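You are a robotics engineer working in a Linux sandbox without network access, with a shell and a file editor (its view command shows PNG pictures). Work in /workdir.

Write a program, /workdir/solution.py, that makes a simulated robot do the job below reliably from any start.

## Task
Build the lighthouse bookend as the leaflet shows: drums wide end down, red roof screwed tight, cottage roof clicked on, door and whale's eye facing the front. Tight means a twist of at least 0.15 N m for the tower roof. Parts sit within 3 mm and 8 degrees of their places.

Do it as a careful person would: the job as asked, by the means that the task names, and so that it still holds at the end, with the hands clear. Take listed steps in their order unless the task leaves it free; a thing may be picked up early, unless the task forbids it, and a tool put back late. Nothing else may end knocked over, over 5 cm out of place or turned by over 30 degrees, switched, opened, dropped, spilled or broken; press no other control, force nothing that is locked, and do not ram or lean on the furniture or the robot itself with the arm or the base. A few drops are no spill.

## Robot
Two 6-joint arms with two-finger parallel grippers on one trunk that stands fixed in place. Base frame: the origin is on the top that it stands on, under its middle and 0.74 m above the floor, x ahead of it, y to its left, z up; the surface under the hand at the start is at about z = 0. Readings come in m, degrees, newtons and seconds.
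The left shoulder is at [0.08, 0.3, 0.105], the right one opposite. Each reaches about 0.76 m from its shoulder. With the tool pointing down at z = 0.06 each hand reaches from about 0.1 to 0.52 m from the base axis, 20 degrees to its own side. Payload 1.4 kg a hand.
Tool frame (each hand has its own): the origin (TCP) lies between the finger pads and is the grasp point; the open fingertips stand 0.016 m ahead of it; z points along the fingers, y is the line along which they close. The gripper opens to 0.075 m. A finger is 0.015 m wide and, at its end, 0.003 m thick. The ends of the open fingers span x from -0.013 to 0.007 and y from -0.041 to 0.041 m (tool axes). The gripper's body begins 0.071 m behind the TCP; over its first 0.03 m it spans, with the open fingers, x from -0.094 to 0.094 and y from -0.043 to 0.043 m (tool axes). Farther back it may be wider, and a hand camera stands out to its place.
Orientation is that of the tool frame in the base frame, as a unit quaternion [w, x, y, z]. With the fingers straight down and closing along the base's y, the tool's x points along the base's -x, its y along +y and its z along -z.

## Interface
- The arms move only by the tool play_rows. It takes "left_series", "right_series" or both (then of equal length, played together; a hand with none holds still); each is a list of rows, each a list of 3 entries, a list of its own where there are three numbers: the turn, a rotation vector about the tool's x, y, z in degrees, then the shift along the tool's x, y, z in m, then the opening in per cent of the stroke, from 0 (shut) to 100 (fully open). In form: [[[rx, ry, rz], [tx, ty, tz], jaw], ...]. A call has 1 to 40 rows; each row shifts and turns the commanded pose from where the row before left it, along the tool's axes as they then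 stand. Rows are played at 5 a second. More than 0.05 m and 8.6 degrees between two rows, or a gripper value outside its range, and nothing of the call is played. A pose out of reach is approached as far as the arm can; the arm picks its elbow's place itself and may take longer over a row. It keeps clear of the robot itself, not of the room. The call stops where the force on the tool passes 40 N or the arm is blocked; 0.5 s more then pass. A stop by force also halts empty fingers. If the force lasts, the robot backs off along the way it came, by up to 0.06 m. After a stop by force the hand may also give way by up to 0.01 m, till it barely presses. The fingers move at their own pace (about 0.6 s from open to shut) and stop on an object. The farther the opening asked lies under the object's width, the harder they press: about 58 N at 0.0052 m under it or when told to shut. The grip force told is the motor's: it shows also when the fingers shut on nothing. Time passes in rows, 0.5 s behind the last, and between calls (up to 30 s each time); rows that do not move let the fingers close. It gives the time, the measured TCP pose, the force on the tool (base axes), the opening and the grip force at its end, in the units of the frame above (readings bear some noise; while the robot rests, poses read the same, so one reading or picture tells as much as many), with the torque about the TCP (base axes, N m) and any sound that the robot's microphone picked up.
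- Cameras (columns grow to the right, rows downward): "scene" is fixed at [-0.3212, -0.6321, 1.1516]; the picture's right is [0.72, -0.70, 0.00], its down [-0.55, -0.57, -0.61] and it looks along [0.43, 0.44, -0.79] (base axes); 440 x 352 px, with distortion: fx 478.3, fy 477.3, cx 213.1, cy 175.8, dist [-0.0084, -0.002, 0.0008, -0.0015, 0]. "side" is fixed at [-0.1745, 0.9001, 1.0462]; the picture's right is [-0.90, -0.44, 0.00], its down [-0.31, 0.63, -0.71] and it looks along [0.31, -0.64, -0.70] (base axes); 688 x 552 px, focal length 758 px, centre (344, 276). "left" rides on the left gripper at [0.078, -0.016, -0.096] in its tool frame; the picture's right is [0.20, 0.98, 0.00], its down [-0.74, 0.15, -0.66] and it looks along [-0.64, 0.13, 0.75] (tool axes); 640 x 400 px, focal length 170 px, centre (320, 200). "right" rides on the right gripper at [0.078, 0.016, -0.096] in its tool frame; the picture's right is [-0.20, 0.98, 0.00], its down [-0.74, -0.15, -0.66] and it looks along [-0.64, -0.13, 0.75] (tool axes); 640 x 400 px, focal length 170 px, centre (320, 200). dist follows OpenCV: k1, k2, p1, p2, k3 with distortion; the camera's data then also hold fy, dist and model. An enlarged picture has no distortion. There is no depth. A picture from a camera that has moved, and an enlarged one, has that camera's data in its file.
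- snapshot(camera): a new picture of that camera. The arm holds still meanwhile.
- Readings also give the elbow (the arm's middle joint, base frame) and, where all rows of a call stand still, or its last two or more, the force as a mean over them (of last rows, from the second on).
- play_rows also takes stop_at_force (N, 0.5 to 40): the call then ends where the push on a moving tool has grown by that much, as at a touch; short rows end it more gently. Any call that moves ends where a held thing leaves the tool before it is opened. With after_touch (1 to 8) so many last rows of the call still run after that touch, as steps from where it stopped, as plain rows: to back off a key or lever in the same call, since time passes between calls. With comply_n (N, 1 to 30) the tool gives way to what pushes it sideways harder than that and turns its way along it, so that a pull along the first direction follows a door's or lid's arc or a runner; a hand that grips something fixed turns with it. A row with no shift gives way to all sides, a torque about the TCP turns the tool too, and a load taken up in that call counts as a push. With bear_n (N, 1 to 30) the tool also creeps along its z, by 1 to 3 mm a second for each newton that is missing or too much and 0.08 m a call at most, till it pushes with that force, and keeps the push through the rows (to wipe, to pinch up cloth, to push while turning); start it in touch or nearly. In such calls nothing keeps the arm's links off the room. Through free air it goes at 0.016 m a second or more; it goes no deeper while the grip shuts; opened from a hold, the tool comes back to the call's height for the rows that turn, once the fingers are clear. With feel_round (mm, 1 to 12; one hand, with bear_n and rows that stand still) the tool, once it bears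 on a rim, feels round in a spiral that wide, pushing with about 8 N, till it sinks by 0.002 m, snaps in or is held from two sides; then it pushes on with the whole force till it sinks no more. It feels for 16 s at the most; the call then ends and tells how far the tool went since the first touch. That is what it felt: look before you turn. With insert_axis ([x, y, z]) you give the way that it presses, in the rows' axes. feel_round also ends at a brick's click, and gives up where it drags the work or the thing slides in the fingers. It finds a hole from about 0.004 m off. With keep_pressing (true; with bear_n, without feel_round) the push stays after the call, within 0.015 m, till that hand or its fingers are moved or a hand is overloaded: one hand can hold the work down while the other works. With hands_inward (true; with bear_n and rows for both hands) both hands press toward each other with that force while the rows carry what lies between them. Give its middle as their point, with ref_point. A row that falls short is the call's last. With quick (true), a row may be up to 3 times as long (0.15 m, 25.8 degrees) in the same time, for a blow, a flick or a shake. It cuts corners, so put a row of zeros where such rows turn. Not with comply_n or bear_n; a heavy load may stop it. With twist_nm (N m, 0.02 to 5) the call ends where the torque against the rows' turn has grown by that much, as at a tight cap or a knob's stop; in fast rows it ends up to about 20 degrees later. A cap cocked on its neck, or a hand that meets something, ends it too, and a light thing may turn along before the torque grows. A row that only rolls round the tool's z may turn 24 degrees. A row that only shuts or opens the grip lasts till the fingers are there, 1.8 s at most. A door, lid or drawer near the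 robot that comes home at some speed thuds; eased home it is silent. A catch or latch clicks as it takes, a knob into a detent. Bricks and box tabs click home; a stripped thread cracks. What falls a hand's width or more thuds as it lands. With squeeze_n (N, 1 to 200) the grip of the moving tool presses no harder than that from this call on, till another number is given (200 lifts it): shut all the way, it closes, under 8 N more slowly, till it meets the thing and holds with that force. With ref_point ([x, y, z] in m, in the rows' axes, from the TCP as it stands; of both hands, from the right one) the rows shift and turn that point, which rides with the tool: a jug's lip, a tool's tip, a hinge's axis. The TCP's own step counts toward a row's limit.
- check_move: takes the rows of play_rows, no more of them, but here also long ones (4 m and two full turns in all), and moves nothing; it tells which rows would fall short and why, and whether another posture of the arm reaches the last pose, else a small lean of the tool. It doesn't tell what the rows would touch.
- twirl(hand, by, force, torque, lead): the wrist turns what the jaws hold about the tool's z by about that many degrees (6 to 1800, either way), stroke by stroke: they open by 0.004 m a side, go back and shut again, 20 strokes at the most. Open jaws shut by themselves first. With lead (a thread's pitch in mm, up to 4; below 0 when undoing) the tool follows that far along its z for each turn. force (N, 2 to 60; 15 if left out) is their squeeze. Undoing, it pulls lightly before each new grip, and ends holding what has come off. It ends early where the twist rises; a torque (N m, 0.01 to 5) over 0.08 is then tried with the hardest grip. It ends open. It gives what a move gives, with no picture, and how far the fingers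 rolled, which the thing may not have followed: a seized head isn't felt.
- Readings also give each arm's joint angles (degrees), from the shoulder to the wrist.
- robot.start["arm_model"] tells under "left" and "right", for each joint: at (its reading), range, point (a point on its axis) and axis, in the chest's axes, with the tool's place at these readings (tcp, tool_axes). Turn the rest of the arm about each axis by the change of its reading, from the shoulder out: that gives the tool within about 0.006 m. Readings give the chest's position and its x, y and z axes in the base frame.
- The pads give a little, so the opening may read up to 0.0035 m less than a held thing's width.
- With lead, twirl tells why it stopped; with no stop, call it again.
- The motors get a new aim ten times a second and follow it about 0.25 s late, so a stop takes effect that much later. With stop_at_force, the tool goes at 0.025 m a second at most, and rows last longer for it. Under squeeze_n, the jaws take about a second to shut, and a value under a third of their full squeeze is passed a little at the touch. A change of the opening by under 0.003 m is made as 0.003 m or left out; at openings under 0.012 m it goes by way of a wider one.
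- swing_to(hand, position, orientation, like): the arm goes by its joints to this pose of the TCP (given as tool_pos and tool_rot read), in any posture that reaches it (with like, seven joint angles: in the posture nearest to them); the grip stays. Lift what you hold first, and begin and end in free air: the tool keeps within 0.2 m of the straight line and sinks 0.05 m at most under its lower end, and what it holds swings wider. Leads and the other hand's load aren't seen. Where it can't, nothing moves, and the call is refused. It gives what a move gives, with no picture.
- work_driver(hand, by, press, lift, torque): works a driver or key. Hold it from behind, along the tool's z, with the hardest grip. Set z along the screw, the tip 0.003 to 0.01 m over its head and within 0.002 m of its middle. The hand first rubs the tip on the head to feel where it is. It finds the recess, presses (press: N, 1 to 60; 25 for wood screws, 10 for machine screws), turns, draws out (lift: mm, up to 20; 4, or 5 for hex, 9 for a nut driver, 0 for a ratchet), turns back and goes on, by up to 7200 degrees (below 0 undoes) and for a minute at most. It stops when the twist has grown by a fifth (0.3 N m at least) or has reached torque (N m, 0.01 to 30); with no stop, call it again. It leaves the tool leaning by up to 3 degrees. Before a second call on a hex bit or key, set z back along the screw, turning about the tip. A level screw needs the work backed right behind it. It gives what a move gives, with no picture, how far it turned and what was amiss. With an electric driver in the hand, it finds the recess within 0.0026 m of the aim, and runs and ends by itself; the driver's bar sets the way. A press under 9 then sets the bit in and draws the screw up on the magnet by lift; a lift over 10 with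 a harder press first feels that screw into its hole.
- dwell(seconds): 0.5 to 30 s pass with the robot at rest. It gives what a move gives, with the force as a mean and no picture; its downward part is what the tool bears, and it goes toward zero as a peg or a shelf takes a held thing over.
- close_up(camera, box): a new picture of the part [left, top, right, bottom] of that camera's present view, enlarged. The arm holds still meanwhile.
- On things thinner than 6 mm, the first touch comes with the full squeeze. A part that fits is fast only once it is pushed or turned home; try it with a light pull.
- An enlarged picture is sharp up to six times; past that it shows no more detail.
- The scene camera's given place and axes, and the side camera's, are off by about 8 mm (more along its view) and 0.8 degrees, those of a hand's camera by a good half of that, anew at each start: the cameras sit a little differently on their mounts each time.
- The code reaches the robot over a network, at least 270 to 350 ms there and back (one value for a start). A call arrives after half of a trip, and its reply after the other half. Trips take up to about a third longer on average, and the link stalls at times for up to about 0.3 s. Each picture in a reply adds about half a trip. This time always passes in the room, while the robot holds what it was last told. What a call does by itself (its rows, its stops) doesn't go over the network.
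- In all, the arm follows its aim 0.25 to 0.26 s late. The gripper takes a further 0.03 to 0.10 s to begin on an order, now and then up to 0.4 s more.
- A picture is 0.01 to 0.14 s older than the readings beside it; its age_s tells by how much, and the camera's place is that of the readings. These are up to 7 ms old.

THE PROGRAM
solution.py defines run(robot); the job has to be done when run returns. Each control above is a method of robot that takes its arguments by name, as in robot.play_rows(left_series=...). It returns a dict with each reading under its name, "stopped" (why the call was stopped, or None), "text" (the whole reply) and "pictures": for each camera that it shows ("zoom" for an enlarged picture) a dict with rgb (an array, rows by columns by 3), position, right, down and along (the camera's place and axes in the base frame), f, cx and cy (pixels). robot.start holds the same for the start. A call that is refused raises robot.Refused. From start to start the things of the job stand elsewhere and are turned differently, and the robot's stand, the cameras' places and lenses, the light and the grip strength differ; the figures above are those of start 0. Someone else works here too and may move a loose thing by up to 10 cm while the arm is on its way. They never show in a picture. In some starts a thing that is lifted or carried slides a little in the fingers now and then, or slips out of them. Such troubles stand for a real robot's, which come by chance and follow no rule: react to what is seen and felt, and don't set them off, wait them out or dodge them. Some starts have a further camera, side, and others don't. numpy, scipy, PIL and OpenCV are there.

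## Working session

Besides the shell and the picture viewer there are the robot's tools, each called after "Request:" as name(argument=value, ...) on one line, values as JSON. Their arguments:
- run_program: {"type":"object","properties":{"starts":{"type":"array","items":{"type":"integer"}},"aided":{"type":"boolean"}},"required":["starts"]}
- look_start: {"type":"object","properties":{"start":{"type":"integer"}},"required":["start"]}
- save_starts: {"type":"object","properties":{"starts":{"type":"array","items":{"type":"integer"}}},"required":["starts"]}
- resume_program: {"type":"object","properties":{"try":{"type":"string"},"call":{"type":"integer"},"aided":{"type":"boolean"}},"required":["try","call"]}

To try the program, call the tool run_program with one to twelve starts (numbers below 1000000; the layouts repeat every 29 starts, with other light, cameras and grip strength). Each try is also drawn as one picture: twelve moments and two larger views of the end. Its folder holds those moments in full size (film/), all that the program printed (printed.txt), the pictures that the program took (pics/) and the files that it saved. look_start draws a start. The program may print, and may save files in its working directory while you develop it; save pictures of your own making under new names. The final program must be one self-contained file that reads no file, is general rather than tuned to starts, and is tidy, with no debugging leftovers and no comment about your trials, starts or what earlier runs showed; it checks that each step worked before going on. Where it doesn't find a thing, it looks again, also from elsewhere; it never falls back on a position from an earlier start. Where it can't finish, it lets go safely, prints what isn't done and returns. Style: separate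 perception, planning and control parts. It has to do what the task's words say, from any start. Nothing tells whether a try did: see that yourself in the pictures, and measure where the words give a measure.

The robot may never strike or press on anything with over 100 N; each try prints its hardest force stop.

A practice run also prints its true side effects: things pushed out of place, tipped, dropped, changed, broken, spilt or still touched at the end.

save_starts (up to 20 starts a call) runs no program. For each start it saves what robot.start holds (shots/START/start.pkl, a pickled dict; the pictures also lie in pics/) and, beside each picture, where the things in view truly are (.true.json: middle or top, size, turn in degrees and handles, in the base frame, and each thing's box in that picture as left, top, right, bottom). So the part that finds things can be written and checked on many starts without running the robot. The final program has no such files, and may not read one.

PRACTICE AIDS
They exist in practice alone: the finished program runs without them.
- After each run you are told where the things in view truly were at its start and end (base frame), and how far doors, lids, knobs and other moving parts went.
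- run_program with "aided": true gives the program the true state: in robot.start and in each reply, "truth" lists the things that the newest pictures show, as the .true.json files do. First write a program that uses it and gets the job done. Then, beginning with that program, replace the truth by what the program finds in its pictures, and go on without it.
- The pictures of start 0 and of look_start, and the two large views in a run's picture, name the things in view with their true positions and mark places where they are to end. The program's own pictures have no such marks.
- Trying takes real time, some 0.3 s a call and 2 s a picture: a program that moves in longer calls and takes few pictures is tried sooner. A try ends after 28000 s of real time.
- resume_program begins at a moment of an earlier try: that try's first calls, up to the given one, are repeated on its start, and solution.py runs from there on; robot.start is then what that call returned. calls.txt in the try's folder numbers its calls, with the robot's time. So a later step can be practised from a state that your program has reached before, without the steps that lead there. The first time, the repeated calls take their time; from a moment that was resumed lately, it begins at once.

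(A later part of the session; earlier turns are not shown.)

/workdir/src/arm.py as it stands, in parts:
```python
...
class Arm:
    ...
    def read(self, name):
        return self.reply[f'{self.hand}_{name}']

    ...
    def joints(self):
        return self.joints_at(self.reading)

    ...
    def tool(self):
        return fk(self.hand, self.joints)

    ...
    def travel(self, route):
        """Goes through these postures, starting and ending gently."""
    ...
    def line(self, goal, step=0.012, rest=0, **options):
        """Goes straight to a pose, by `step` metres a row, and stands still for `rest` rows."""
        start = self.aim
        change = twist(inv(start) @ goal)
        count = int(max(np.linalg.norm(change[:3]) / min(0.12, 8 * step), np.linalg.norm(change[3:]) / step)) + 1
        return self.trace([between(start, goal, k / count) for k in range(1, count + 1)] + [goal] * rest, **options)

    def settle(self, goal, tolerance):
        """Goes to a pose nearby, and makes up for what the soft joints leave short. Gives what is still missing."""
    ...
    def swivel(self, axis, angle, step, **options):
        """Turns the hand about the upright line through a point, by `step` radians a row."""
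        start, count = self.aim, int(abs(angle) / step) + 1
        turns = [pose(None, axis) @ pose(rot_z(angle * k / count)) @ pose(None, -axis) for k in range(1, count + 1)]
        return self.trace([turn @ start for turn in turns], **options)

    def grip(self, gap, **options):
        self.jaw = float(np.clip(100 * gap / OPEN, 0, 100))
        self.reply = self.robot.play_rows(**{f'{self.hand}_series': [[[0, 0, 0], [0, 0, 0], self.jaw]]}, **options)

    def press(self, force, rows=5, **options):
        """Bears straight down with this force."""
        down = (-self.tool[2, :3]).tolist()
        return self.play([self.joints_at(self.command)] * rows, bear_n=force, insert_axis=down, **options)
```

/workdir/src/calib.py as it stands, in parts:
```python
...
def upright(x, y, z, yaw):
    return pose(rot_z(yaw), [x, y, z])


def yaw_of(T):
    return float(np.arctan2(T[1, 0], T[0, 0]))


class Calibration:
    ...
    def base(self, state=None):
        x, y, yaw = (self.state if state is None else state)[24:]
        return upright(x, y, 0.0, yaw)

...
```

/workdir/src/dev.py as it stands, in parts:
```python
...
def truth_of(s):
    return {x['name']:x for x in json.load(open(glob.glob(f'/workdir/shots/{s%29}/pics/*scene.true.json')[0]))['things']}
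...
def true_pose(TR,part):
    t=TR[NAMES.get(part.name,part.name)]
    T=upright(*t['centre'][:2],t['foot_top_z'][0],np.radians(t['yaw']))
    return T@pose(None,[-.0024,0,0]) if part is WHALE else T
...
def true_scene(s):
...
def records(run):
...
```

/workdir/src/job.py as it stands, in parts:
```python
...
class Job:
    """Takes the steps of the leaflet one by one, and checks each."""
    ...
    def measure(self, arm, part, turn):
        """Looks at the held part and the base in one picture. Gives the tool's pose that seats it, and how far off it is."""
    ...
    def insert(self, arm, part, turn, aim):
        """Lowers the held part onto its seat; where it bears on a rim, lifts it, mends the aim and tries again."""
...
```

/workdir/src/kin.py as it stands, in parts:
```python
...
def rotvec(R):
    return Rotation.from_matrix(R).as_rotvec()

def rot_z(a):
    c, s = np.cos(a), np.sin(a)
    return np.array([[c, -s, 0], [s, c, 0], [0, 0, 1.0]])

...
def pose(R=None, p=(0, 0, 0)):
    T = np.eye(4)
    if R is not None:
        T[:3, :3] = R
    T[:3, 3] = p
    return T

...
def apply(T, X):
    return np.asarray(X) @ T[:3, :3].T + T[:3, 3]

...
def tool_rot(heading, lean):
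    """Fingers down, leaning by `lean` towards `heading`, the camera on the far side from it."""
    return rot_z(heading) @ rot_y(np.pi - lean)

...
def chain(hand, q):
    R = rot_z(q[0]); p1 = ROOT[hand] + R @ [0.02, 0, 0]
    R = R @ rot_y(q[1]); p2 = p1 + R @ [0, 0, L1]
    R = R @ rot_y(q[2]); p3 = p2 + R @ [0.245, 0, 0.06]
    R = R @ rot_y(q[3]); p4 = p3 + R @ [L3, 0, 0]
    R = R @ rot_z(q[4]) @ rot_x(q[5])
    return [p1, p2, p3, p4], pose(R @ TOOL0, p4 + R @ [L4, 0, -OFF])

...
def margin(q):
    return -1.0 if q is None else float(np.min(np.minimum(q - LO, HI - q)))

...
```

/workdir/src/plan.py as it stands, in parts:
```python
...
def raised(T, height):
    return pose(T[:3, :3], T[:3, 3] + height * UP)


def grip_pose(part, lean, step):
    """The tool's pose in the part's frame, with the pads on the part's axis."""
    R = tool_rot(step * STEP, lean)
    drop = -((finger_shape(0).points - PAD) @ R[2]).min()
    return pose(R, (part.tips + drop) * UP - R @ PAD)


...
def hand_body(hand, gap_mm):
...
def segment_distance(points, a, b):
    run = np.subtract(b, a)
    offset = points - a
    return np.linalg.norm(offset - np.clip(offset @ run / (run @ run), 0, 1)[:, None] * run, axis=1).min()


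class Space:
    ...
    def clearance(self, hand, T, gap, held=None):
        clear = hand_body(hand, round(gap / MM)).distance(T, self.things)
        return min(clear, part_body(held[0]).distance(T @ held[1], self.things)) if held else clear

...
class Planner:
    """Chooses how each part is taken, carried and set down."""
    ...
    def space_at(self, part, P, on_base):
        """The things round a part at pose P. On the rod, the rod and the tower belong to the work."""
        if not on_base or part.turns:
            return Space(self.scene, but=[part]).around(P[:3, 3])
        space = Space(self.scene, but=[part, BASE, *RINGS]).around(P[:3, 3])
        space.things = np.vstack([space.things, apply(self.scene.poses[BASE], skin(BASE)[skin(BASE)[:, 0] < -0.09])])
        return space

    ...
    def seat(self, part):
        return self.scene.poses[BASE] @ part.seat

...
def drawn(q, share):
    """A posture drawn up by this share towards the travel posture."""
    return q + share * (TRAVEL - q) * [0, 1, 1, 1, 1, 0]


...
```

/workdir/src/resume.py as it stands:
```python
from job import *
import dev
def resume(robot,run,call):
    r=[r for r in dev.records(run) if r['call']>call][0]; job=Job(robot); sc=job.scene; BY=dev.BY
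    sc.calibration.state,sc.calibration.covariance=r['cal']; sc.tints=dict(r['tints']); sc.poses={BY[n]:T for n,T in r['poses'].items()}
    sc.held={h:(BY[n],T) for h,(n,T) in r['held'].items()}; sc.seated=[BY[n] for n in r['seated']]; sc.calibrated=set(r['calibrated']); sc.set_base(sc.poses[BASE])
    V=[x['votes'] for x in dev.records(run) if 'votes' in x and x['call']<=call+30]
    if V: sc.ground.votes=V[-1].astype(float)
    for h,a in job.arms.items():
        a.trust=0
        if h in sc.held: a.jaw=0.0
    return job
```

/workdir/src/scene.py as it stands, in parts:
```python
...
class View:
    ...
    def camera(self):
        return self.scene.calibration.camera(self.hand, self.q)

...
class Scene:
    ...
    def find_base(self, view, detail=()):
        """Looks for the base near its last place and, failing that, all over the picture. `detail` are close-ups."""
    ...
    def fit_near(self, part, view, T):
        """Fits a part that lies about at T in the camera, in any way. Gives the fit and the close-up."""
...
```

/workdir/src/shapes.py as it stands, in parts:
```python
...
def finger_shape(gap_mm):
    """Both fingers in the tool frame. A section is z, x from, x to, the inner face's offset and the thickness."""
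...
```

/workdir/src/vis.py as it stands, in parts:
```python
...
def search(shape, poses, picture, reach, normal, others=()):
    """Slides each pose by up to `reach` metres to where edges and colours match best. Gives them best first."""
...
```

Request:
resume_program(try="016_start0", call=193, aided=true)

```text
start 0: the program ran to its end; ended at 289 s after 47 calls; force stops 0; side effects: bookend roof is still touched; picture: runs/019_start0/film.png
truly, at the start (base frame, m): bookend base middle [0.381, -0.058, 0.083], turned 99.0 degrees; rock disc middle [0.166, 0.26, 0.007], turned 73.0 degrees; large red drum middle [0.355, 0.315, 0.018], turned -90.0 degrees; large white drum middle [0.355, 0.23, 0.018], turned -90.0 degrees; small red drum middle [0.336, 0.129, 0.016], turned 65.0 degrees; small white drum middle [0.265, 0.315, 0.016], turned -90.0 degrees; gallery disc middle [0.371, 0.453, 0.006], turned 93.0 degrees; lantern drum middle [0.445, 0.187, 0.016], turned -90.0 degrees; toy cottage middle [0.258, -0.284, 0.023], turned -101.0 degrees; toy whale middle [0.234, -0.399, 0.027], turned -101.0 degrees; tower roof middle [0.445, 0.273, 0.022], turned -90.0 degrees; cottage roof middle [0.365, -0.306, 0.017], turned -101.0 degrees; tower tray middle [0.355, 0.23, 0.006], turned -90.0 degrees; island tray middle [0.324, -0.359, 0.01], turned -101.0 degrees; lighthouse bookend leaflet middle [0.625, -0.048, 0.133], turned -91.0 degrees
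truly, at the end (base frame, m): bookend base middle [0.383, -0.057, 0.083], turned 99.0 degrees; rock disc middle [0.166, 0.26, 0.007], turned 73.0 degrees; large red drum middle [0.355, 0.315, 0.018], turned -90.0 degrees; large white drum middle [0.355, 0.23, 0.018], turned -90.0 degrees; small red drum middle [0.336, 0.129, 0.016], turned 65.0 degrees; small white drum middle [0.265, 0.315, 0.016], turned -90.0 degrees; gallery disc middle [0.371, 0.453, 0.006], turned 93.0 degrees; lantern drum middle [0.445, 0.187, 0.016], turned -90.0 degrees; toy cottage middle [0.348, 0.004, 0.041], turned 98.0 degrees; toy whale middle [0.414, -0.01, 0.031], turned 99.0 degrees; tower roof middle [0.445, 0.273, 0.022], turned -90.0 degrees; cottage roof middle [0.348, 0.005, 0.061], turned -82.0 degrees; tower tray middle [0.355, 0.23, 0.006], turned -90.0 degrees; lighthouse bookend leaflet middle [0.625, -0.048, 0.133], turned -91.0 degrees; island tray middle [0.324, -0.359, 0.01], turned -101.0 degrees
```

```bash
cd /workdir && W=420 ./lg 019 | grep -v near
```

```text
 2 0.0 aim 0.94 [0.3 0.3 -0.5 deg | 1.1 0.2 16.1 mm] entry 6 T [0.347, 0.004, 0.077] -82.0
 5 243.5 aim 0.93 [0.2 0.2 0.4 deg | -0.3 0.7 8.4 mm] entry 6 T [0.347, 0.003, 0.07] -81.0
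 6 246.0 z 6.00 [2.2 1.3 1.3]
 8 246.0 aim 0.91 [0.1 -0.2 0.3 deg | 0.6 -0.4 5.6 mm] entry 6 T [0.348, 0.004, 0.067] -81.0
 9 248.5 z 2.00 [ 0.5 0.5 -0.3]
 11 248.5 aim 0.91 [-0.2 -0.9 0.5 deg | 0.8 -0.3 1.4 mm] entry 6 T [0.347, 0.003, 0.063] -81.0
 12 251.0 z -2.00 [-0.5 -0.7 1.4]
 15 252.5 aim 0.91 [-0.0 -0.8 0.3 deg | 0.7 -0.3 0.8 mm] entry 6 T [0.347, 0.003, 0.062] -81.0
 16 255.2 z 5 [0.4 1.2 3.9] [-0.09 0.1 0.03]
 18 255.2 aim 0.95 [-0.1 -0.9 0.0 deg | 0.8 -0.5 0.6 mm] entry 6 T [0.348, 0.003, 0.062] -81.0
 19 257.9 z 10 [2.6 2.3 7.4] [-0.15 0.06 0.05]
 21 257.9 aim 0.93 [-0.0 -0.9 -0.1 deg | 0.9 -0.5 0.5 mm] entry 6 T [0.348, 0.003, 0.062] -81.0
 22 260.6 z 15 [2.6 1.8 9.2] [-0.14 0.13 -0.02]
 24 260.6 aim 0.93 [-0.3 -1.2 -0.1 deg | 1.1 -0.5 0.6 mm] entry 6 T [0.348, 0.004, 0.062] -81.0
 25 263.3 z 20 [2.7 1.3 9.6] [-0.16 0.14 0.04]
 27 263.3 aim 0.93 [-1.1 -1.4 -0.2 deg | 1.4 -0.6 0.1 mm] entry 6 T [0.348, 0.004, 0.062] -81.0
 28 266.0 z 25 [ 1. -0.1 12.1] [-0.16 0.12 0.03]
 30 266.0 aim 0.93 [-1.4 -1.6 -0.3 deg | 1.5 -0.7 0.0 mm] entry 6 T [0.348, 0.004, 0.062] -82.0
 31 268.7 z 30 [-0.7 -0.6 14. ] [-0.16 0.16 0. ]
 33 268.7 aim 0.91 [-1.3 -1.5 -0.4 deg | 1.6 -0.7 0.1 mm] entry 6 T [0.347, 0.004, 0.062] -82.0
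 36 273.2 aim 0.93 [0.3 0.1 -0.2 deg | -0.7 0.4 2.7 mm] entry 6 T [0.347, 0.003, 0.064] -81.0
 37 277.5 HEARD snap
 37 277.5 press 24 [-2. -2.3 19.1] t: 277.5 left_tool_pos: [0.1514, 0.4506, 0.2259] left_tool_rot: [0.168, -0.495, 0.848, 0.085] left_ft_force: [1.0, -0.8, 0.7] left_mean force: [0.45, -0.55, -0.22] left_torque: [-0.01, 0.0, -0.03] left_gripper_width: 0.0751 left_gripper_force: 0.0 left_joint angles: [-60.0, -25.3, 0.0, 100.3, 83.3, 
 40 278.9 aim 0.89 [-0.6 0.1 -0.5 deg | 1.3 0.0 -0.3 mm] entry 6 T [0.347, 0.004, 0.061] -82.0
 41 283.2 press 30 [-3.6 -5.3 27. ] t: 283.2 left_tool_pos: [0.1514, 0.4506, 0.2259] left_tool_rot: [0.168, -0.495, 0.848, 0.085] left_ft_force: [-0.1, 0.1, -0.5] left_mean force: [0.33, -0.52, -0.39] left_torque: [-0.01, 0.0, 0.0] left_gripper_width: 0.0751 left_gripper_force: 0.1 left_joint angles: [-60.0, -25.3, 0.0, 100.3, 83.3, 8
 44 284.6 aim 0.89 [0.3 0.0 -0.8 deg | 1.0 -0.3 -0.4 mm] entry 6 T [0.348, 0.004, 0.061] -82.0
 45 287.5 pull [-4.7 -7.3 13.8]
 47 287.5 aim 0.87 [0.5 -0.0 -0.8 deg | 1.2 -0.3 -0.4 mm] entry 6 T [0.348, 0.005, 0.061] -82.0
```

```bash
cd /workdir && cat > solution.py <<'E'
import sys; sys.path.insert(0,'/workdir/src')
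from resume import *
def run(robot):
    robot=Spy(robot); job=resume(robot,'016_start0',193); arm=job.arms['right']; part=COTTAGE_ROOF
    aim,miss=job.measure(arm,part,0.0)
    arm.line(raised(aim,0.012),0.004,rest=1)
    for z in (0.006,-0.001):
        aim,miss=job.measure(arm,part,0.0)
        arm.line(raised(aim,z),0.003,rest=1)
    arm.grip(0,squeeze_n=200); T0=arm.tool
    def st(n): log(n,np.array(arm.read('ft_force')),(arm.tool[:3,3]-T0[:3,3])*1e3,np.degrees(rotvec(arm.tool[:3,:3]@T0[:3,:3].T)))
    def still(n,**k): arm.reply=robot.play_rows(right_series=[[[0,0,0],[0,0,0],arm.jaw]]*n,**k)
    st('start')
    for mode in range(4):
        arm.press(27,rows=12); st('pressed')
        if mode==0:
            for k in range(4): still(4); st('still')
        if mode==1:
            for k in range(3): arm.press(1,rows=5); st('press1')
        if mode==2:
            for k in range(3): still(5,comply_n=1); st('comply')
        if mode==3:
            arm.grip(arm.gap+0.011); st('open'); still(4); st('still')
    job.scene.held.clear(); arm.line(raised(arm.aim,0.03),0.008); st('up')
E
```

```text
(no output)
```

Request:
resume_program(try="016_start0", call=193)

```text
start 0: the program ran to its end; ended at 285 s after 27 calls; force stops 1, the hardest at 164 N; side effects: none; picture: runs/020_start0/film.png
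truly, at the start (base frame, m): bookend base middle [0.381, -0.058, 0.083], turned 99.0 degrees; rock disc middle [0.166, 0.26, 0.007], turned 73.0 degrees; large red drum middle [0.355, 0.315, 0.018], turned -90.0 degrees; large white drum middle [0.355, 0.23, 0.018], turned -90.0 degrees; small red drum middle [0.336, 0.129, 0.016], turned 65.0 degrees; small white drum middle [0.265, 0.315, 0.016], turned -90.0 degrees; gallery disc middle [0.371, 0.453, 0.006], turned 93.0 degrees; lantern drum middle [0.445, 0.187, 0.016], turned -90.0 degrees; toy cottage middle [0.258, -0.284, 0.023], turned -101.0 degrees; toy whale middle [0.234, -0.399, 0.027], turned -101.0 degrees; tower roof middle [0.445, 0.273, 0.022], turned -90.0 degrees; cottage roof middle [0.365, -0.306, 0.017], turned -101.0 degrees; tower tray middle [0.355, 0.23, 0.006], turned -90.0 degrees; island tray middle [0.324, -0.359, 0.01], turned -101.0 degrees; lighthouse bookend leaflet middle [0.625, -0.048, 0.133], turned -91.0 degrees
truly, at the end (base frame, m): bookend base middle [0.383, -0.057, 0.083], turned 99.0 degrees; rock disc middle [0.166, 0.26, 0.007], turned 73.0 degrees; large red drum middle [0.355, 0.315, 0.018], turned -90.0 degrees; large white drum middle [0.355, 0.23, 0.018], turned -90.0 degrees; small red drum middle [0.336, 0.129, 0.016], turned 65.0 degrees; small white drum middle [0.265, 0.315, 0.016], turned -90.0 degrees; gallery disc middle [0.371, 0.453, 0.006], turned 93.0 degrees; lantern drum middle [0.445, 0.187, 0.016], turned -90.0 degrees; toy cottage middle [0.348, 0.005, 0.041], turned 98.0 degrees; toy whale middle [0.414, -0.01, 0.031], turned 99.0 degrees; tower roof middle [0.445, 0.273, 0.022], turned -90.0 degrees; cottage roof middle [0.348,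 0.005, 0.061], turned -82.0 degrees; tower tray middle [0.355, 0.23, 0.006], turned -90.0 degrees; lighthouse bookend leaflet middle [0.625, -0.048, 0.133], turned -91.0 degrees; island tray middle [0.324, -0.359, 0.01], turned -101.0 degrees
```

```bash
cd /workdir && W=420 ./lg 020 | grep -v near
```

```text
 2 0.0 aim 0.94 [0.3 0.3 -0.5 deg | 1.1 0.2 16.1 mm] entry 6 
 5 243.5 aim 0.86 [0.4 0.3 0.3 deg | -0.5 1.1 7.7 mm] entry 6 
 8 246.0 aim 0.93 [0.2 -0.1 0.4 deg | 0.5 -0.2 4.6 mm] entry 6 
 10 250.2 start [2.8 2.1 3.2] [0. 0. 0.] [0. 0. 0.]
 11 253.4 HEARD snap
 11 253.4 pressed [-1.7 -3.7 23.1] [-1.74 0.74 -3.88] [ 3.73 -1.1 -0.35]
 12 255.1 still [-1.4 -4.1 20.8] [-1.75 1.03 -3.97] [ 3.8 -0.98 -0.49]
 13 256.6 still [-1.9 -3.6 22.6] [-1.75 1.03 -3.97] [ 3.78 -0.96 -0.57]
 14 258.2 still [-1.7 -4.3 21.1] [-1.75 1.13 -3.97] [ 3.78 -0.96 -0.57]
 15 259.9 still [-0.3 -3.7 21.9] [-1.75 1.13 -3.97] [ 3.78 -0.96 -0.57]
 16 263.1 pressed [-3. -5.6 26.4] [-2.02 1.01 -7.25] [ 4.71 -1.08 -0.83]
 17 264.9 press1 [-6.2 -6.7 10.6] [-1.15 1.63 -4.13] [ 3.51 -0.52 -0.82]
 18 266.7 press1 [-5.2 -5.7 8.3] [-1.18 1.95 -3.7 ] [ 2.93 -0.68 -0.69]
 19 268.5 press1 [-4.8 -5.3 6. ] [-1.2 2.26 -3.18] [ 2.36 -0.52 -0.49]
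 20 271.7 pressed [-1.8 -5.6 25.2] [-1.55 1.43 -4.95] [ 3.97 -1.09 -0.68]
 21 273.5 comply [-1.6 -4.4 24.3] [-1.55 1.43 -4.95] [ 3.97 -1.09 -0.68]
 22 275.3 comply [-2.8 -4.5 24.2] [-1.55 1.53 -4.93] [ 4.05 -1.13 -0.85]
 23 277.1 comply [-2. -4.9 23.7] [-1.55 1.53 -4.93] [ 4.05 -1.13 -0.85]
 24 280.3 pressed [-2.5 -6.2 26.1] [-1.94 1.32 -9. ] [ 4.38 -1.06 -1.08]
 25 281.4 open [-1.3 -3.5 5.2] [ 2.85 4.93 -27.21] [ 4.34 -0.62 -0.83]
 26 283.1 still [ 1.4 -0.4 3.6] [ 3.05 4.93 -26.8 ] [ 4.43 -0.69 -0.84]
 27 284.7 up [-3.3 -4. -2.3] [ 1.24 3.53 -5.65] [ 3.58 -0.44 -0.8 ]
```

```bash
cd /workdir
cat > solution.py <<'E'
import sys; sys.path.insert(0,'/workdir/src')
from resume import *
def run(robot):
    robot=Spy(robot); job=resume(robot,'016_start0',193); arm=job.arms['right']; part=COTTAGE_ROOF
    aim,miss=job.measure(arm,part,0.0)
    arm.line(raised(aim,0.012),0.004,rest=1)
    for z in (0.006,-0.001):
        aim,miss=job.measure(arm,part,0.0)
        arm.line(raised(aim,z),0.003,rest=1)
    arm.grip(0,squeeze_n=200); T0=arm.tool
    def st(n): log(n,np.array(arm.read('ft_force')),(arm.tool[:3,3]-T0[:3,3])*1e3,np.degrees(rotvec(arm.tool[:3,:3]@T0[:3,:3].T)))
    def still(n,**k): arm.reply=robot.play_rows(right_series=[[[0,0,0],[0,0,0],arm.jaw]]*n,**k)
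    st('start')
    for mode in range(3):
        if mode==1:
            arm.line(raised(arm.aim,-0.08),0.003,stop_at_force=24); st('line')
        else:
            arm.press(30,rows=12); st('pressed')
            arm.line(raised(arm.aim,-0.012),0.001,stop_at_force=0.5); st('trick')
        still(4); st('still')
    arm.grip(arm.gap+0.011); st('open'); still(4); st('still')
    job.scene.held.clear(); arm.line(raised(arm.aim,0.03),0.008); st('up')
E
```

```text
(no output)
```

Request:
resume_program(try="016_start0", call=193)

```text
start 0: the program ran to its end; ended at 273 s after 21 calls; force stops 0; side effects: none; picture: runs/021_start0/film.png
truly, at the start (base frame, m): bookend base middle [0.381, -0.058, 0.083], turned 99.0 degrees; rock disc middle [0.166, 0.26, 0.007], turned 73.0 degrees; large red drum middle [0.355, 0.315, 0.018], turned -90.0 degrees; large white drum middle [0.355, 0.23, 0.018], turned -90.0 degrees; small red drum middle [0.336, 0.129, 0.016], turned 65.0 degrees; small white drum middle [0.265, 0.315, 0.016], turned -90.0 degrees; gallery disc middle [0.371, 0.453, 0.006], turned 93.0 degrees; lantern drum middle [0.445, 0.187, 0.016], turned -90.0 degrees; toy cottage middle [0.258, -0.284, 0.023], turned -101.0 degrees; toy whale middle [0.234, -0.399, 0.027], turned -101.0 degrees; tower roof middle [0.445, 0.273, 0.022], turned -90.0 degrees; cottage roof middle [0.365, -0.306, 0.017], turned -101.0 degrees; tower tray middle [0.355, 0.23, 0.006], turned -90.0 degrees; island tray middle [0.324, -0.359, 0.01], turned -101.0 degrees; lighthouse bookend leaflet middle [0.625, -0.048, 0.133], turned -91.0 degrees
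truly, at the end (base frame, m): bookend base middle [0.383, -0.057, 0.083], turned 99.0 degrees; rock disc middle [0.166, 0.26, 0.007], turned 73.0 degrees; large red drum middle [0.355, 0.315, 0.018], turned -90.0 degrees; large white drum middle [0.355, 0.23, 0.018], turned -90.0 degrees; small red drum middle [0.336, 0.129, 0.016], turned 65.0 degrees; small white drum middle [0.265, 0.315, 0.016], turned -90.0 degrees; gallery disc middle [0.371, 0.453, 0.006], turned 93.0 degrees; lantern drum middle [0.445, 0.187, 0.016], turned -90.0 degrees; toy cottage middle [0.347, 0.004, 0.041], turned 98.0 degrees; toy whale middle [0.414, -0.01, 0.031], turned 99.0 degrees; tower roof middle [0.445, 0.273, 0.022], turned -90.0 degrees; cottage roof middle [0.347, 0.004, 0.061], turned -82.0 degrees; tower tray middle [0.355, 0.23, 0.006], turned -90.0 degrees; lighthouse bookend leaflet middle [0.625, -0.048, 0.133], turned -91.0 degrees; island tray middle [0.324, -0.359, 0.01], turned -101.0 degrees
```

```bash
cd /workdir && W=420 ./lg 021 | grep -v near
```

```text
 2 0.0 aim 0.94 [0.3 0.3 -0.5 deg | 1.1 0.2 16.1 mm] entry 6 
 5 243.5 aim 0.93 [0.2 0.2 0.4 deg | -0.3 0.7 8.4 mm] entry 6 
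 8 246.0 aim 0.91 [0.1 -0.2 0.3 deg | 0.6 -0.4 5.6 mm] entry 6 
 10 249.7 start [2.1 1.7 2.5] [0. 0. 0.] [0. 0. 0.]
 11 252.9 HEARD snap
 11 252.9 pressed [-1.4 -4.5 25.2] [-2.05 1.02 -4.26] [ 3.89 -0.87 -0.54]
 12 254.1 stop stopped in row 2 (right hand): the force on the tool changed by as much as was asked; the commanded pose now lies on the row's line, as far along as the tool got []
 12 254.1 trick [-0.5 0. 1.2] [-2.23 0.99 -2.81] [ 4.43 -0.54 -0.72]
 13 255.8 still [-0.4 -1.4 1. ] [-2.13 1.09 -2.81] [ 4.43 -0.54 -0.72]
 14 260.4 stop stopped in row 19 (right hand): the force on the tool changed by as much as was asked; the commanded pose now lies on the row's line, as far along as the tool got []
 14 260.4 line [2.1 1.5 1.2] [-2.48 0.7 -3.1 ] [ 7.4 -1.35 -1.59]
 15 262.1 still [-0.3 -0.9 0.1] [-2.48 0.8 -3.1 ] [ 7.4 -1.35 -1.59]
 16 265.3 pressed [-3.9 -8.8 24.5] [-2.78 1.08 -6.25] [10.77 -2.53 -2.09]
 17 266.3 stop stopped in row 1 (right hand): the force on the tool changed by as much as was asked; the commanded pose now lies on the row's line, as far along as the tool got []
 17 266.3 trick [2.6 1.4 0.9] [-2.55 0.65 -3.8 ] [11.27 -2.3 -2.2 ]
 18 268.0 still [-2. -1.7 0. ] [-2.45 0.75 -3.8 ] [11.27 -2.3 -2.2 ]
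 19 269.2 open [ 0. -0.2 -0.1] [-2.37 1.07 -4.6 ] [11.12 -2.64 -2.19]
 20 270.8 still [ 0.8 -1.5 0.4] [-2.27 1.06 -4.6 ] [11.19 -2.56 -2.18]
 21 272.4 up [-0.5 -0.3 -1.7] [-3.29 1.16 19.67] [10.64 -2.12 -2.1 ]
```

```bash
cd /workdir
cat > tmp/reach.py <<'E'
import sys; sys.path.insert(0,'src')
from dev import *
sc=true_scene(0); part=RINGS[0]; P=sc.poses[part]; sp=Planner(sc).space_at(part,P,False)
for hand in HANDS:
  for lean in np.radians(np.arange(-35,56,5)):
    for step in range(24):
        T=P@grip_pose(part,lean,step); o=[]
        for h in (0,0.03):
            q=ik(hand,raised(T,h))
            if margin(q)<0: break
            (sh,el,_,_),_=chain(hand,q); pts=apply(raised(T,h),hand_body(hand,66).points)
            o+=[margin(q)*57.3,min(segment_distance(pts,r*[1,1,0],r+.02*UP) for r in ROOT.values())*1e3,segment_distance(pts,sh,el)*1e3,np.degrees(q[2])]
        else:
            b=hand_body(hand,74); behind=apply(T,b.points[b.points[:,2]<-.03])[:,2].min()
            if min(o[1],o[5])>68 and behind>0.003: print(hand,round(np.degrees(lean)),step*15,np.array(o).round(0),'%.0f %.0f'%(behind*1e3,sp.clearance(hand,T,.074)*1e3))
E
python tmp/reach.py; python - <<'E'
import sys; sys.path.insert(0,'/workdir/src')
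from dev import *
r=records('016_start0')[-1]; print(r['poses']['rock disc'][:3,3], np.degrees(r['cal'][0][:6]))
R=[]
for s in range(29):
    TR=truth_of(s)
    for p in PARTS:
        c=true_pose(TR,p)[:2,3]; d=[np.linalg.norm(c-ROOT[h][:2]) for h in HANDS]; R.append((min(d),s,p.name,c.round(3),round(max(d),3)))
R.sort(key=lambda r:r[0]); print(*R[:8],sep='\n'); print(*R[-4:],sep='\n')
E
```

```text
left -35 195 [24. 77. 60. 49. 16. 77. 62. 46.] 16 40
left -35 210 [22. 78. 51. 44. 14. 80. 51. 41.] 16 40
left -35 225 [20. 80. 45. 41. 13. 86. 44. 38.] 16 40
left -35 240 [19. 85. 46. 38. 12. 95. 44. 36.] 16 24
left -35 255 [ 18.  93.  54.  37.  11. 104.  51.  34.] 16 15
left -35 270 [ 18.  95.  54.  37.  11. 106.  52.  34.] 16 4
left -35 285 [18. 97. 60. 37. 11. 99. 58. 35.] 16 -7
left -35 300 [19. 90. 69. 39. 12. 90. 68. 37.] 16 -7
left -35 315 [21. 83. 80. 42. 14. 83. 80. 40.] 16 -7
left -35 330 [23. 78. 83. 46. 15. 78. 72. 43.] 16 -7
left -35 345 [25. 75. 67. 51. 17. 75. 57. 48.] 16 -6
left -30 195 [26. 77. 63. 51. 17. 77. 60. 47.] 25 40
left -30 210 [24. 72. 51. 47. 16. 80. 53. 43.] 25 40
left -30 225 [22. 70. 42. 43. 15. 84. 42. 40.] 25 40
left -30 240 [21. 73. 40. 41. 14. 87. 40. 38.] 25 24
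left -30 255 [21. 80. 48. 40. 13. 93. 47. 36.] 25 16
left -30 270 [20. 82. 49. 39. 13. 95. 48. 36.] 25 6
left -30 285 [21. 86. 56. 40. 13. 98. 55. 37.] 25 -3
left -30 300 [22. 90. 67. 42. 14. 90. 67. 39.] 25 0
left -30 315 [23. 83. 80. 45. 15. 83. 81. 41.] 25 1
left -30 330 [25. 78. 78. 49. 17. 78. 68. 45.] 25 0
left -30 345 [27. 72. 62. 53. 18. 72. 54. 49.] 25 -3
left -25 195 [27. 76. 64. 53. 19. 76. 56. 48.] 33 40
left -25 255 [23. 68. 42. 42. 15. 81. 43. 39.] 33 20
left -25 270 [23. 70. 43. 42. 15. 83. 44. 39.] 33 8
left -25 285 [23. 75. 52. 43. 16. 87. 53. 39.] 33 4
left -25 300 [24. 84. 65. 45. 16. 91. 66. 41.] 33 7
left -25 315 [25. 83. 81. 47. 17. 83. 79. 43.] 33 8
left -25 330 [26. 78. 72. 51. 18. 78. 64. 47.] 33 8
left -25 345 [28. 69. 57. 55. 19. 69. 50. 50.] 33 5
left -20 195 [28. 72. 59. 54. 20. 72. 53. 50.] 41 40
left -20 300 [26. 77. 63. 47. 18. 88. 66. 43.] 41 15
left -20 315 [27. 83. 81. 50. 19. 83. 75. 45.] 41 16
left -20 330 [28. 78. 66. 53. 19. 78. 59. 48.] 41 15
left -15 195 [29. 68. 55. 56. 20. 68. 49. 51.] 48 40
left -15 300 [28. 72. 62. 50. 20. 81. 65. 45.] 48 22
left -15 315 [28. 83. 76. 52. 20. 83. 70. 47.] 48 24
left -15 330 [29. 75. 61. 55. 20. 75. 55. 50.] 48 23
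left -10 300 [30. 69. 61. 53. 21. 75. 65. 47.] 55 30
left -10 315 [30. 84. 70. 54. 21. 84. 65. 49.] 55 33
left -10 330 [29. 71. 56. 56. 21. 71. 51. 51.] 55 31
left -5 315 [29. 79. 64. 56. 22. 79. 60. 51.] 62 40
left 0 315 [27. 74. 59. 58. 23. 74. 55. 53.] 69 40
right -35 240 [  0.  95. 234. -28.   0.  95. 232. -32.] 16 24
right -30 240 [  0.  89. 230. -33.   0.  95. 228. -38.] 25 24
right 40 60 [ 34.  76. 233. -46.  26.  83. 230. -55.] 26 36
right 45 45 [ 58.  76. 244. -20.  54.  79. 242. -24.] 13 40
right 45 60 [ 42.  87. 237. -37.  35.  93. 235. -43.] 13 30
[0.17 0.26 0.  ] [ 0.46  0.24 -0.29  0.62  1.2   0.78]
(np.float64(0.1008811181539935), 3, 'rock disc', array([0.16, 0.27]), np.float64(0.577))
(np.float64(0.11211155159036913), 11, 'rock disc', array([0.17, 0.3 ]), np.float64(0.615))
(np.float64(0.11329607230614838), 0, 'rock disc', array([0.17, 0.26]), np.float64(0.57))
(np.float64(0.12425779653607254), 26, 'rock disc', array([0.18, 0.29]), np.float64(0.605))
(np.float64(0.13790576492663387), 4, 'gallery disc', array([0.15, 0.19]), np.float64(0.501))
(np.float64(0.1443675863897433), 15, 'rock disc', array([0.1 , 0.16]), np.float64(0.463))
(np.float64(0.15062536307010183), 2, 'cottage', array([ 0.21, -0.33]), np.float64(0.645))
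(np.float64(0.15116877984557525), 5, 'cottage', array([ 0.2 , -0.25]), np.float64(0.572))
(np.float64(0.5320845797427323), 18, 'rock disc', array([0.39, 0.71]), np.float64(1.068))
(np.float64(0.5397962578603153), 16, 'gallery disc', array([0.42, 0.7 ]), np.float64(1.066))
(np.float64(0.5635787433890672), 8, 'gallery disc', array([0.53, 0.61]), np.float64(1.025))
(np.float64(0.5689507887330854), 5, 'gallery disc', array([0.62, 0.18]), np.float64(0.738))
```

```bash
cd /workdir && cat > solution.py <<'E'
import sys; sys.path.insert(0,'/workdir/src')
from job import *
import pickle
def run(robot):
    job=Job(robot)
    for arm in job.arms.values():
        heading = arm.joints[0]
        arm.line(pose(tool_rot(heading, 0.5), arm.tool[:3, 3] + rot_z(heading) @ [-0.03, 0, 0.12]), 0.02)
        arm.travel([PARKED[arm.hand]])
    rng=np.random.default_rng(1); out=[]; part=RINGS[0]
    while len(out)<260:
        hand='left' if len(out)%4 else 'right'; arm=job.arms[hand]; arm.jaw=98.0
        r=rng.uniform(.08,.15); a=rng.uniform(-1.6,.6); P=pose(None,ROOT['left']*[1,1,0]+r*rot_z(a)[:,0])
        lean=np.radians(rng.uniform(-35,10) if hand=='left' else rng.uniform(25,48)); step=rng.uniform(0,24)
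        T=raised(P@grip_pose(part,lean,step),rng.choice([0,0.03])); q=ik(hand,T)
        if margin(q)<0.05 or q[2]<-1.1: continue
        (sh,el,_,_),_=chain(hand,q); pts=apply(T,hand_body(hand,74).points)
        d1=min(segment_distance(pts,r*[1,1,0],r+.02*UP) for r in ROOT.values()); d2=segment_distance(pts,sh,el)
        if not -0.035<min(d1-.083,d2-.07)<0.008: continue
        q0=arm.joints; q1=drawn(q,1.0)
        path=[q0+(q1-q0)*k/6 for k in range(1,7)]+[q1+(q-q1)*k/10 for k in range(1,11)]
        rows,_=arm.rows(path)
        try: r=robot.check_move(**{hand+'_series':rows})
        except robot.Refused as e: print(e); continue
        out.append((hand,q,path,r['text']))
    pickle.dump(out,open('checks.pkl','wb'))
E
```

```text
(no output)
```

Request:
run_program(starts=[0], aided=true)

```text
start 0: the program ran to its end; ended at 92 s after 264 calls; force stops 0; side effects: none; picture: runs/022_start0/film.png
truly, at the start (base frame, m): bookend base middle [0.381, -0.058, 0.083], turned 99.0 degrees; rock disc middle [0.166, 0.26, 0.007], turned 73.0 degrees; large red drum middle [0.355, 0.315, 0.018], turned -90.0 degrees; large white drum middle [0.355, 0.23, 0.018], turned -90.0 degrees; small red drum middle [0.336, 0.129, 0.016], turned 65.0 degrees; small white drum middle [0.265, 0.315, 0.016], turned -90.0 degrees; gallery disc middle [0.371, 0.453, 0.006], turned 93.0 degrees; lantern drum middle [0.445, 0.187, 0.016], turned -90.0 degrees; toy cottage middle [0.258, -0.284, 0.023], turned -101.0 degrees; toy whale middle [0.234, -0.399, 0.027], turned -101.0 degrees; tower roof middle [0.445, 0.273, 0.022], turned -90.0 degrees; cottage roof middle [0.365, -0.306, 0.017], turned -101.0 degrees; tower tray middle [0.355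, 0.23, 0.006], turned -90.0 degrees; island tray middle [0.324, -0.359, 0.01], turned -101.0 degrees; lighthouse bookend leaflet middle [0.625, -0.048, 0.133], turned -91.0 degrees
truly, at the end (base frame, m): bookend base middle [0.381, -0.058, 0.083], turned 99.0 degrees; rock disc middle [0.166, 0.26, 0.007], turned 73.0 degrees; large red drum middle [0.355, 0.315, 0.018], turned -90.0 degrees; large white drum middle [0.355, 0.23, 0.018], turned -90.0 degrees; small red drum middle [0.336, 0.129, 0.016], turned 65.0 degrees; small white drum middle [0.265, 0.315, 0.016], turned -90.0 degrees; gallery disc middle [0.371, 0.453, 0.006], turned 93.0 degrees; lantern drum middle [0.445, 0.187, 0.016], turned -90.0 degrees; toy cottage middle [0.258, -0.284, 0.023], turned -101.0 degrees; toy whale middle [0.234, -0.399, 0.027], turned -101.0 degrees; tower roof middle [0.445, 0.273, 0.022], turned -90.0 degrees; cottage roof middle [0.365, -0.306, 0.017], turned -101.0 degrees; island tray middle [0.324, -0.359, 0.01], turned -101.0 degrees; tower tray middle [0.355, 0.23, 0.006], turned -90.0 degrees
```

```bash
cd /workdir && python - <<'E'
import pickle,glob,re,collections
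out=pickle.load(open(glob.glob('runs/022*/checks.pkl')[0],'rb'))
for o in out[:5]: print(o[0],o[3][:600],'\n')
E
```

```text
right right hand would fall short: row 15, 16 (row 15: the arm would meet the robot's body; short by 0.02 m and 1.0 degrees; no clear posture reaches the last pose from here) 

left left hand would fall short: row 14, 15, 16 (row 14: the arm would meet the robot's body; short by 0.017 m and 1.0 degrees; no clear posture reaches the last pose from here) 

left every row is in reach 

left every row is in reach 

right every row is in reach 
```

```bash
cd /workdir && cat > tmp/self.py <<'E'
import sys; sys.path.insert(0,'src')
from dev import *
import re,collections
out=pickle.load(open(glob.glob('runs/022*/checks.pkl')[0],'rb'))
print(collections.Counter((o[0],re.sub(r'[\d., ]+',' ',o[3])[:140]) for o in out))
rows=[]
for hand,q,path,text in out:
    m=re.search(r'row ([\d, ]+) \(row',text); bad=[int(x) for x in m.group(1).split(',')] if m else []
    first=min(bad) if bad else 17
    for k in (first-1,first):
        if not 7<=k<=16: continue
        qq=path[k-1]; (sh,el,_,_),T=chain(hand,qq); B=hand_body(hand,74)
        fing=apply(T,finger_shape(74).points); cam=apply(T,B.points[-8:]); body=apply(T,B.points[len(finger_shape(74).points):-16])
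        r=ROOT['left']; D=lambda p:[segment_distance(p,r*[1,1,0],r+.02*UP)*1e3,segment_distance(p,sh,el)*1e3]
        rows.append((hand,k<first,*D(fing),*D(cam),*D(body),np.degrees(qq[2]),'itself' in text))
for hand in HANDS:
    R=np.array([r[1:] for r in rows if r[0]==hand],float); ok=R[R[:,0]==1]; no=R[R[:,0]==0]
    print(hand,len(ok),len(no)); print('ok lows',np.sort(ok[:,1:7],0)[:6].T.round(0))
    lo=np.sort(ok[:,1:7],0)[0]
    print('bad though above ok-min', len(no[(no[:,1:7]>lo).all(1)])); 
    for lim in ([83,70,70,55,83,70],[80,60,66,50,80,60],[86,60,72,58,80,60]):
        print(lim,'ok kept',(ok[:,1:7]>lim).all(1).sum(),'bad kept',(no[:,1:7]>lim).all(1).sum())
    print(no[(no[:,1:7]>[80,60,66,50,80,60]).all(1)][:30,1:].round(0))
E
python tmp/self.py
```

```text
Counter({('left', "left hand would fall short: row (row : the arm would meet the robot's body; short by m and degrees; no clear posture reaches the last pose f"): 97, ('left', 'every row is in reach'): 97, ('right', "right hand would fall short: row (row : the arm would meet the robot's body; short by m and degrees; no clear posture reaches the last pose "): 32, ('right', 'every row is in reach'): 24, ('right', 'right hand would fall short: row (row : the arm would meet the other arm; short by m and degrees; no clear posture reaches the last pose fro'): 8, ('right', 'right hand would fall short: row (row : the arm would meet the other arm; short by m and degrees; another posture of the arm reaches the las'): 1, ('left', "left hand would fall short: row (row : the arm would meet the robot's body; short by m and degrees; another posture of the arm reaches the l"): 1})
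left 195 98
ok lows [[53. 53. 60. 65. 65. 67.]
 [49. 49. 50. 50. 50. 51.]
 [51. 53. 54. 55. 56. 56.]
 [42. 43. 44. 44. 44. 44.]
 [64. 68. 69. 70. 70. 74.]
 [49. 51. 53. 53. 55. 57.]]
bad though above ok-min 75
[83, 70, 70, 55, 83, 70] ok kept 66 bad kept 16
[80, 60, 66, 50, 80, 60] ok kept 100 bad kept 24
[86, 60, 72, 58, 80, 60] ok kept 63 bad kept 14
[[101.  88. 105.  69. 121. 102.  38.   0.]
 [ 81.  61. 130. 119.  97.  78.  48.   0.]
 [ 87.  71. 157. 145. 106.  88.  55.   0.]
 [103.  84.  71.  64. 112.  92.  50.   0.]
 [126. 108. 110.  84. 138. 121.  36.   0.]
 [ 85.  69. 142. 136. 104.  88.  53.   0.]
 [ 84.  66. 147. 135. 102.  84.  52.   0.]
 [163. 144. 113.  82. 170. 152.  29.   0.]
 [100.  83.  80.  68. 110.  91.  53.   0.]
 [ 81.  66. 157. 149. 104.  90.  50.   0.]
 [ 92.  74. 158. 153. 112.  96.  55.   0.]
 [127. 111.  95.  63. 140. 123.  35.   0.]
 [ 82.  68. 162. 150. 101.  87.  53.   0.]
 [ 92.  77. 151. 146. 108.  95.  54.   0.]
 [165. 145. 118.  76. 177. 157.  25.   0.]
 [ 88.  73. 144. 132. 106.  90.  52.   0.]
 [111. 102.  90.  65. 132. 112.  39.   0.]
 [ 91.  75. 141. 133. 108.  93.  56.   0.]
 [140. 123. 126.  83. 157. 136.  29.   0.]
 [ 81.  66. 156. 141. 100.  81.  57.   0.]
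 [ 82.  72. 142. 134.  98.  82.  61.   0.]
 [111.  92.  88.  70. 121. 103.  41.   0.]
 [ 84.  65. 103.  83. 101.  83.  45.   0.]
 [ 96.  79.  76.  56. 108.  90.  43.   0.]]
right 65 41
ok lows [[ 53.  54.  55.  58.  59.  59.]
 [189. 194. 201. 205. 205. 206.]
 [131. 140. 158. 158. 161. 164.]
 [231. 231. 234. 245. 245. 247.]
 [ 60.  69.  72.  72.  73.  73.]
 [207. 208. 216. 219. 219. 219.]]
bad though above ok-min 34
[83, 70, 70, 55, 83, 70] ok kept 40 bad kept 19
[80, 60, 66, 50, 80, 60] ok kept 41 bad kept 20
[86, 60, 72, 58, 80, 60] ok kept 38 bad kept 19
[[ 93. 378. 230. 299.  92. 245.   6.   0.]
 [219. 236. 298. 281. 266. 221. -10.   0.]
 [231. 230. 323. 269. 280. 222.  -5.   0.]
 [100. 300. 149. 316. 120. 231. -19.   0.]
 [214. 251. 325. 246. 243. 225.   2.   0.]
 [ 94. 243. 186. 300. 113. 221. -30.   0.]
 [262. 219. 347. 285. 312. 219.  -3.   0.]
 [268. 218. 363. 285. 321. 219.  -3.   0.]
 [253. 220. 357. 267. 286. 222.  -1.   0.]
 [264. 222. 348. 298. 312. 219.  -1.   0.]
 [122. 274. 192. 259. 162. 224. -33.   0.]
 [ 82. 392. 218. 303.  81. 246.   6.   0.]
 [ 91. 348. 226. 298.  90. 239.  -8.   0.]
 [285. 211. 402. 245. 301. 221.   8.   0.]
 [265. 216. 355. 274. 315. 220.  -1.   0.]
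 [ 89. 358. 234. 315.  89. 248.  14.   0.]
 [ 91. 374. 233. 288.  88. 243.   3.   0.]
 [196. 259. 291. 261. 237. 225.  -2.   0.]
 [315. 202. 424. 274. 347. 219.   3.   0.]
 [173. 295. 294. 253. 197. 233.   9.   0.]]
```

```bash
cd /workdir && cat > solution.py <<'E'
import sys; sys.path.insert(0,'/workdir/src')
from resume import *
def run(robot):
    robot=Spy(robot); job=resume(robot,'016_start12',602); arm=job.arms['left']; part=TOWER_ROOF; scene=job.scene
    arm.jaw=61.0
    grip=grip_pose(part,0.61,20)
    def look():
        view = arm.view(); base = scene.find_base(view); seat=base.T@part.seat
        fit,_=scene.fit_near(part,view,seat); log('roof',mm(inv(seat)@fit.T),tru(part.name),tru('base')); return (view.camera@fit.T)[:3,3]
    axis=look(); goal=upright(*axis,yaw_of(job.planner.seat(part)))@grip
    for tw in (0.2,0.2,0.28,0.4,0.6,0.9,1.3):
        arm.settle(goal,0.0012); arm.grip(0,squeeze_n=40); start=arm.aim; t0=np.array(arm.read('torque'))
        free=arm.swivel(axis,-1.5,0.09,twist_nm=tw); turned=yaw_of(start@inv(arm.aim))%(2*np.pi)
        log('twist',tw,free,np.degrees(turned),t0,np.array(arm.read('torque')))
        if tw==0.28:
            for k in range(4):
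                arm.swivel(axis,-np.radians(3),0.03); r=robot.dwell(seconds=1.0); log('  held',np.array(r['left_torque']),np.degrees(yaw_of(start@inv(arm.tool))))
            arm.swivel(axis,np.radians(12),0.03); turned=yaw_of(start@inv(arm.aim))%(2*np.pi)
        arm.grip(0.046); arm.swivel(axis,turned,0.13); look()
E
```

```text
(no output)
```

Request:
resume_program(try="016_start12", call=602, aided=true)

```text
start 12: the program ran to its end; ended at 879 s after 70 calls; force stops 0; side effects: none; picture: runs/023_start12/film.png
truly, at the start (base frame, m): bookend base middle [0.358, 0.242, 0.083], turned 98.0 degrees; rock disc middle [0.21, 0.163, 0.007], turned -69.0 degrees; large red drum middle [0.272, 0.601, 0.018], turned -91.0 degrees; large white drum middle [0.252, 0.523, 0.018], turned 146.0 degrees; small red drum middle [0.268, 0.441, 0.016], turned -117.0 degrees; small white drum middle [0.182, 0.602, 0.016], turned -91.0 degrees; gallery disc middle [0.192, 0.437, 0.012], turned 49.0 degrees; lantern drum middle [0.361, 0.472, 0.016], turned -91.0 degrees; toy cottage middle [0.27, -0.001, 0.023], turned 123.0 degrees; toy whale middle [0.232, -0.124, 0.027], turned -99.0 degrees; tower roof middle [0.362, 0.558, 0.022], turned -91.0 degrees; cottage roof middle [0.359, -0.025, 0.017], turned -99.0 degrees; tower tray middle [0.272, 0.516, 0.006], turned -91.0 degrees; island tray middle [0.32, -0.079, 0.01], turned -99.0 degrees
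truly, at the end (base frame, m): bookend base middle [0.357, 0.242, 0.083], turned 97.0 degrees; rock disc middle [0.343, 0.218, 0.031], turned -75.0 degrees; large red drum middle [0.343, 0.217, 0.05], turned -171.0 degrees; large white drum middle [0.342, 0.218, 0.074], turned 7.0 degrees; small red drum middle [0.342, 0.217, 0.096], turned -125.0 degrees; small white drum middle [0.342, 0.218, 0.116], turned -142.0 degrees; gallery disc middle [0.343, 0.218, 0.131], turned -62.0 degrees; lantern drum middle [0.342, 0.217, 0.147], turned 172.0 degrees; toy cottage middle [0.323, 0.304, 0.041], turned 97.0 degrees; toy whale middle [0.389, 0.289, 0.031], turned 97.0 degrees; tower roof middle [0.342, 0.218, 0.172], turned 147.0 degrees; cottage roof middle [0.323, 0.304, 0.061], turned -82.0 degrees; lighthouse bookend leaflet middle [0.59, 0.357, 0.133], turned -90.0 degrees; island tray middle [0.32, -0.079, 0.01], turned -99.0 degrees; tower tray middle [0.272, 0.516, 0.006], turned -91.0 degrees
```

```bash
cd /workdir && W=200 ./lg 023 | grep -v "near\|stop st"
```

```text
 3 0.0 roof [0.2 0.2 0.0 deg | 0.4 -0.5 0.1 mm] T [0.358, 0.241, 0.083] 98.0
 6 789.6 twist 0.20 False 30.28 [-0.08 -0.14 0.03] [-0.05 -0.04 -0.16]
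 11 792.6 roof [0.1 0.1 0.0 deg | 0.3 -0.4 0.1 mm] T [0.358, 0.241, 0.083] 98.0
 14 799.1 twist 0.20 False 10.63 [ 0.11 0.08 -0.04] [-0.08 -0.13 -0.13]
 19 801.5 roof [0.1 0.1 0.0 deg | 0.2 -0.4 0.1 mm] T [0.358, 0.241, 0.083] 98.0
 22 808.4 twist 0.28 False 13.92 [ 0.01 -0.02 0. ] [ 0.02 -0.07 -0.11]
 24 811.4 held [-0.06 0. 0.17] 15.04
 26 814.5 held [-0.13 -0.03 0.21] 17.87
 28 817.5 held [-0.32 -0.09 0.24] 20.03
 30 820.5 held [-0.16 -0.04 0.27] 23.45
 36 825.2 roof [0.1 0.0 0.0 deg | 0.2 -0.4 0.1 mm] T [0.358, 0.241, 0.083] 98.0
 40 833.7 twist 0.40 False 22.48 [-0.08 -0.06 0. ] [-0.03 -0.02 -0.16]
 45 836.5 roof [0.2 0.1 0.0 deg | 0.2 -0.3 0.1 mm] T [0.358, 0.241, 0.083] 98.0
 48 844.5 twist 0.60 False 35.04 [0.08 0.04 0.06] [ 0.16 -0.14 0.06]
 53 847.5 roof [0.2 0.2 0.0 deg | 0.3 -0.4 0.1 mm] T [0.357, 0.242, 0.083] 97.0
 56 857.6 twist 0.90 True 85.94 [0.02 0.05 0.05] [-0.07 0.13 0.45]
 61 862.0 roof [0.0 0.0 0.0 deg | 0.2 -0.2 0.1 mm] T [0.357, 0.242, 0.083] 97.0
 65 873.2 twist 1.30 True 85.94 [-0.08 -0.01 0.08] [0.03 0.01 0.48]
 70 877.6 roof [0.1 0.2 0.0 deg | 0.3 -0.4 0.0 mm] T [0.357, 0.242, 0.083] 97.0
```

```bash
cd /workdir && grep "roof \[" runs/023*/log.txt | grep -v near | cut -c1-110
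```

```text
   3    0.0 roof [0.2 0.2 0.0 deg | 0.4 -0.5 0.1 mm] true [0.343, 0.217, 0.172] -159.0 true [0.358, 0.241, 0.0
  11  792.6 roof [0.1 0.1 0.0 deg | 0.3 -0.4 0.1 mm] true [0.343, 0.217, 0.172] 171.0 true [0.358, 0.241, 0.08
  19  801.5 roof [0.1 0.1 0.0 deg | 0.2 -0.4 0.1 mm] true [0.343, 0.217, 0.172] 170.0 true [0.358, 0.241, 0.08
  36  825.2 roof [0.1 0.0 0.0 deg | 0.2 -0.4 0.1 mm] true [0.343, 0.217, 0.172] 167.0 true [0.358, 0.241, 0.08
  45  836.5 roof [0.2 0.1 0.0 deg | 0.2 -0.3 0.1 mm] true [0.343, 0.217, 0.172] 160.0 true [0.358, 0.241, 0.08
  53  847.5 roof [0.2 0.2 0.0 deg | 0.3 -0.4 0.1 mm] true [0.342, 0.218, 0.172] 149.0 true [0.357, 0.242, 0.08
  61  862.0 roof [0.0 0.0 0.0 deg | 0.2 -0.2 0.1 mm] true [0.342, 0.218, 0.172] 148.0 true [0.357, 0.242, 0.08
  70  877.6 roof [0.1 0.2 0.0 deg | 0.3 -0.4 0.0 mm] true [0.342, 0.218, 0.172] 147.0 true [0.357, 0.242, 0.08
```

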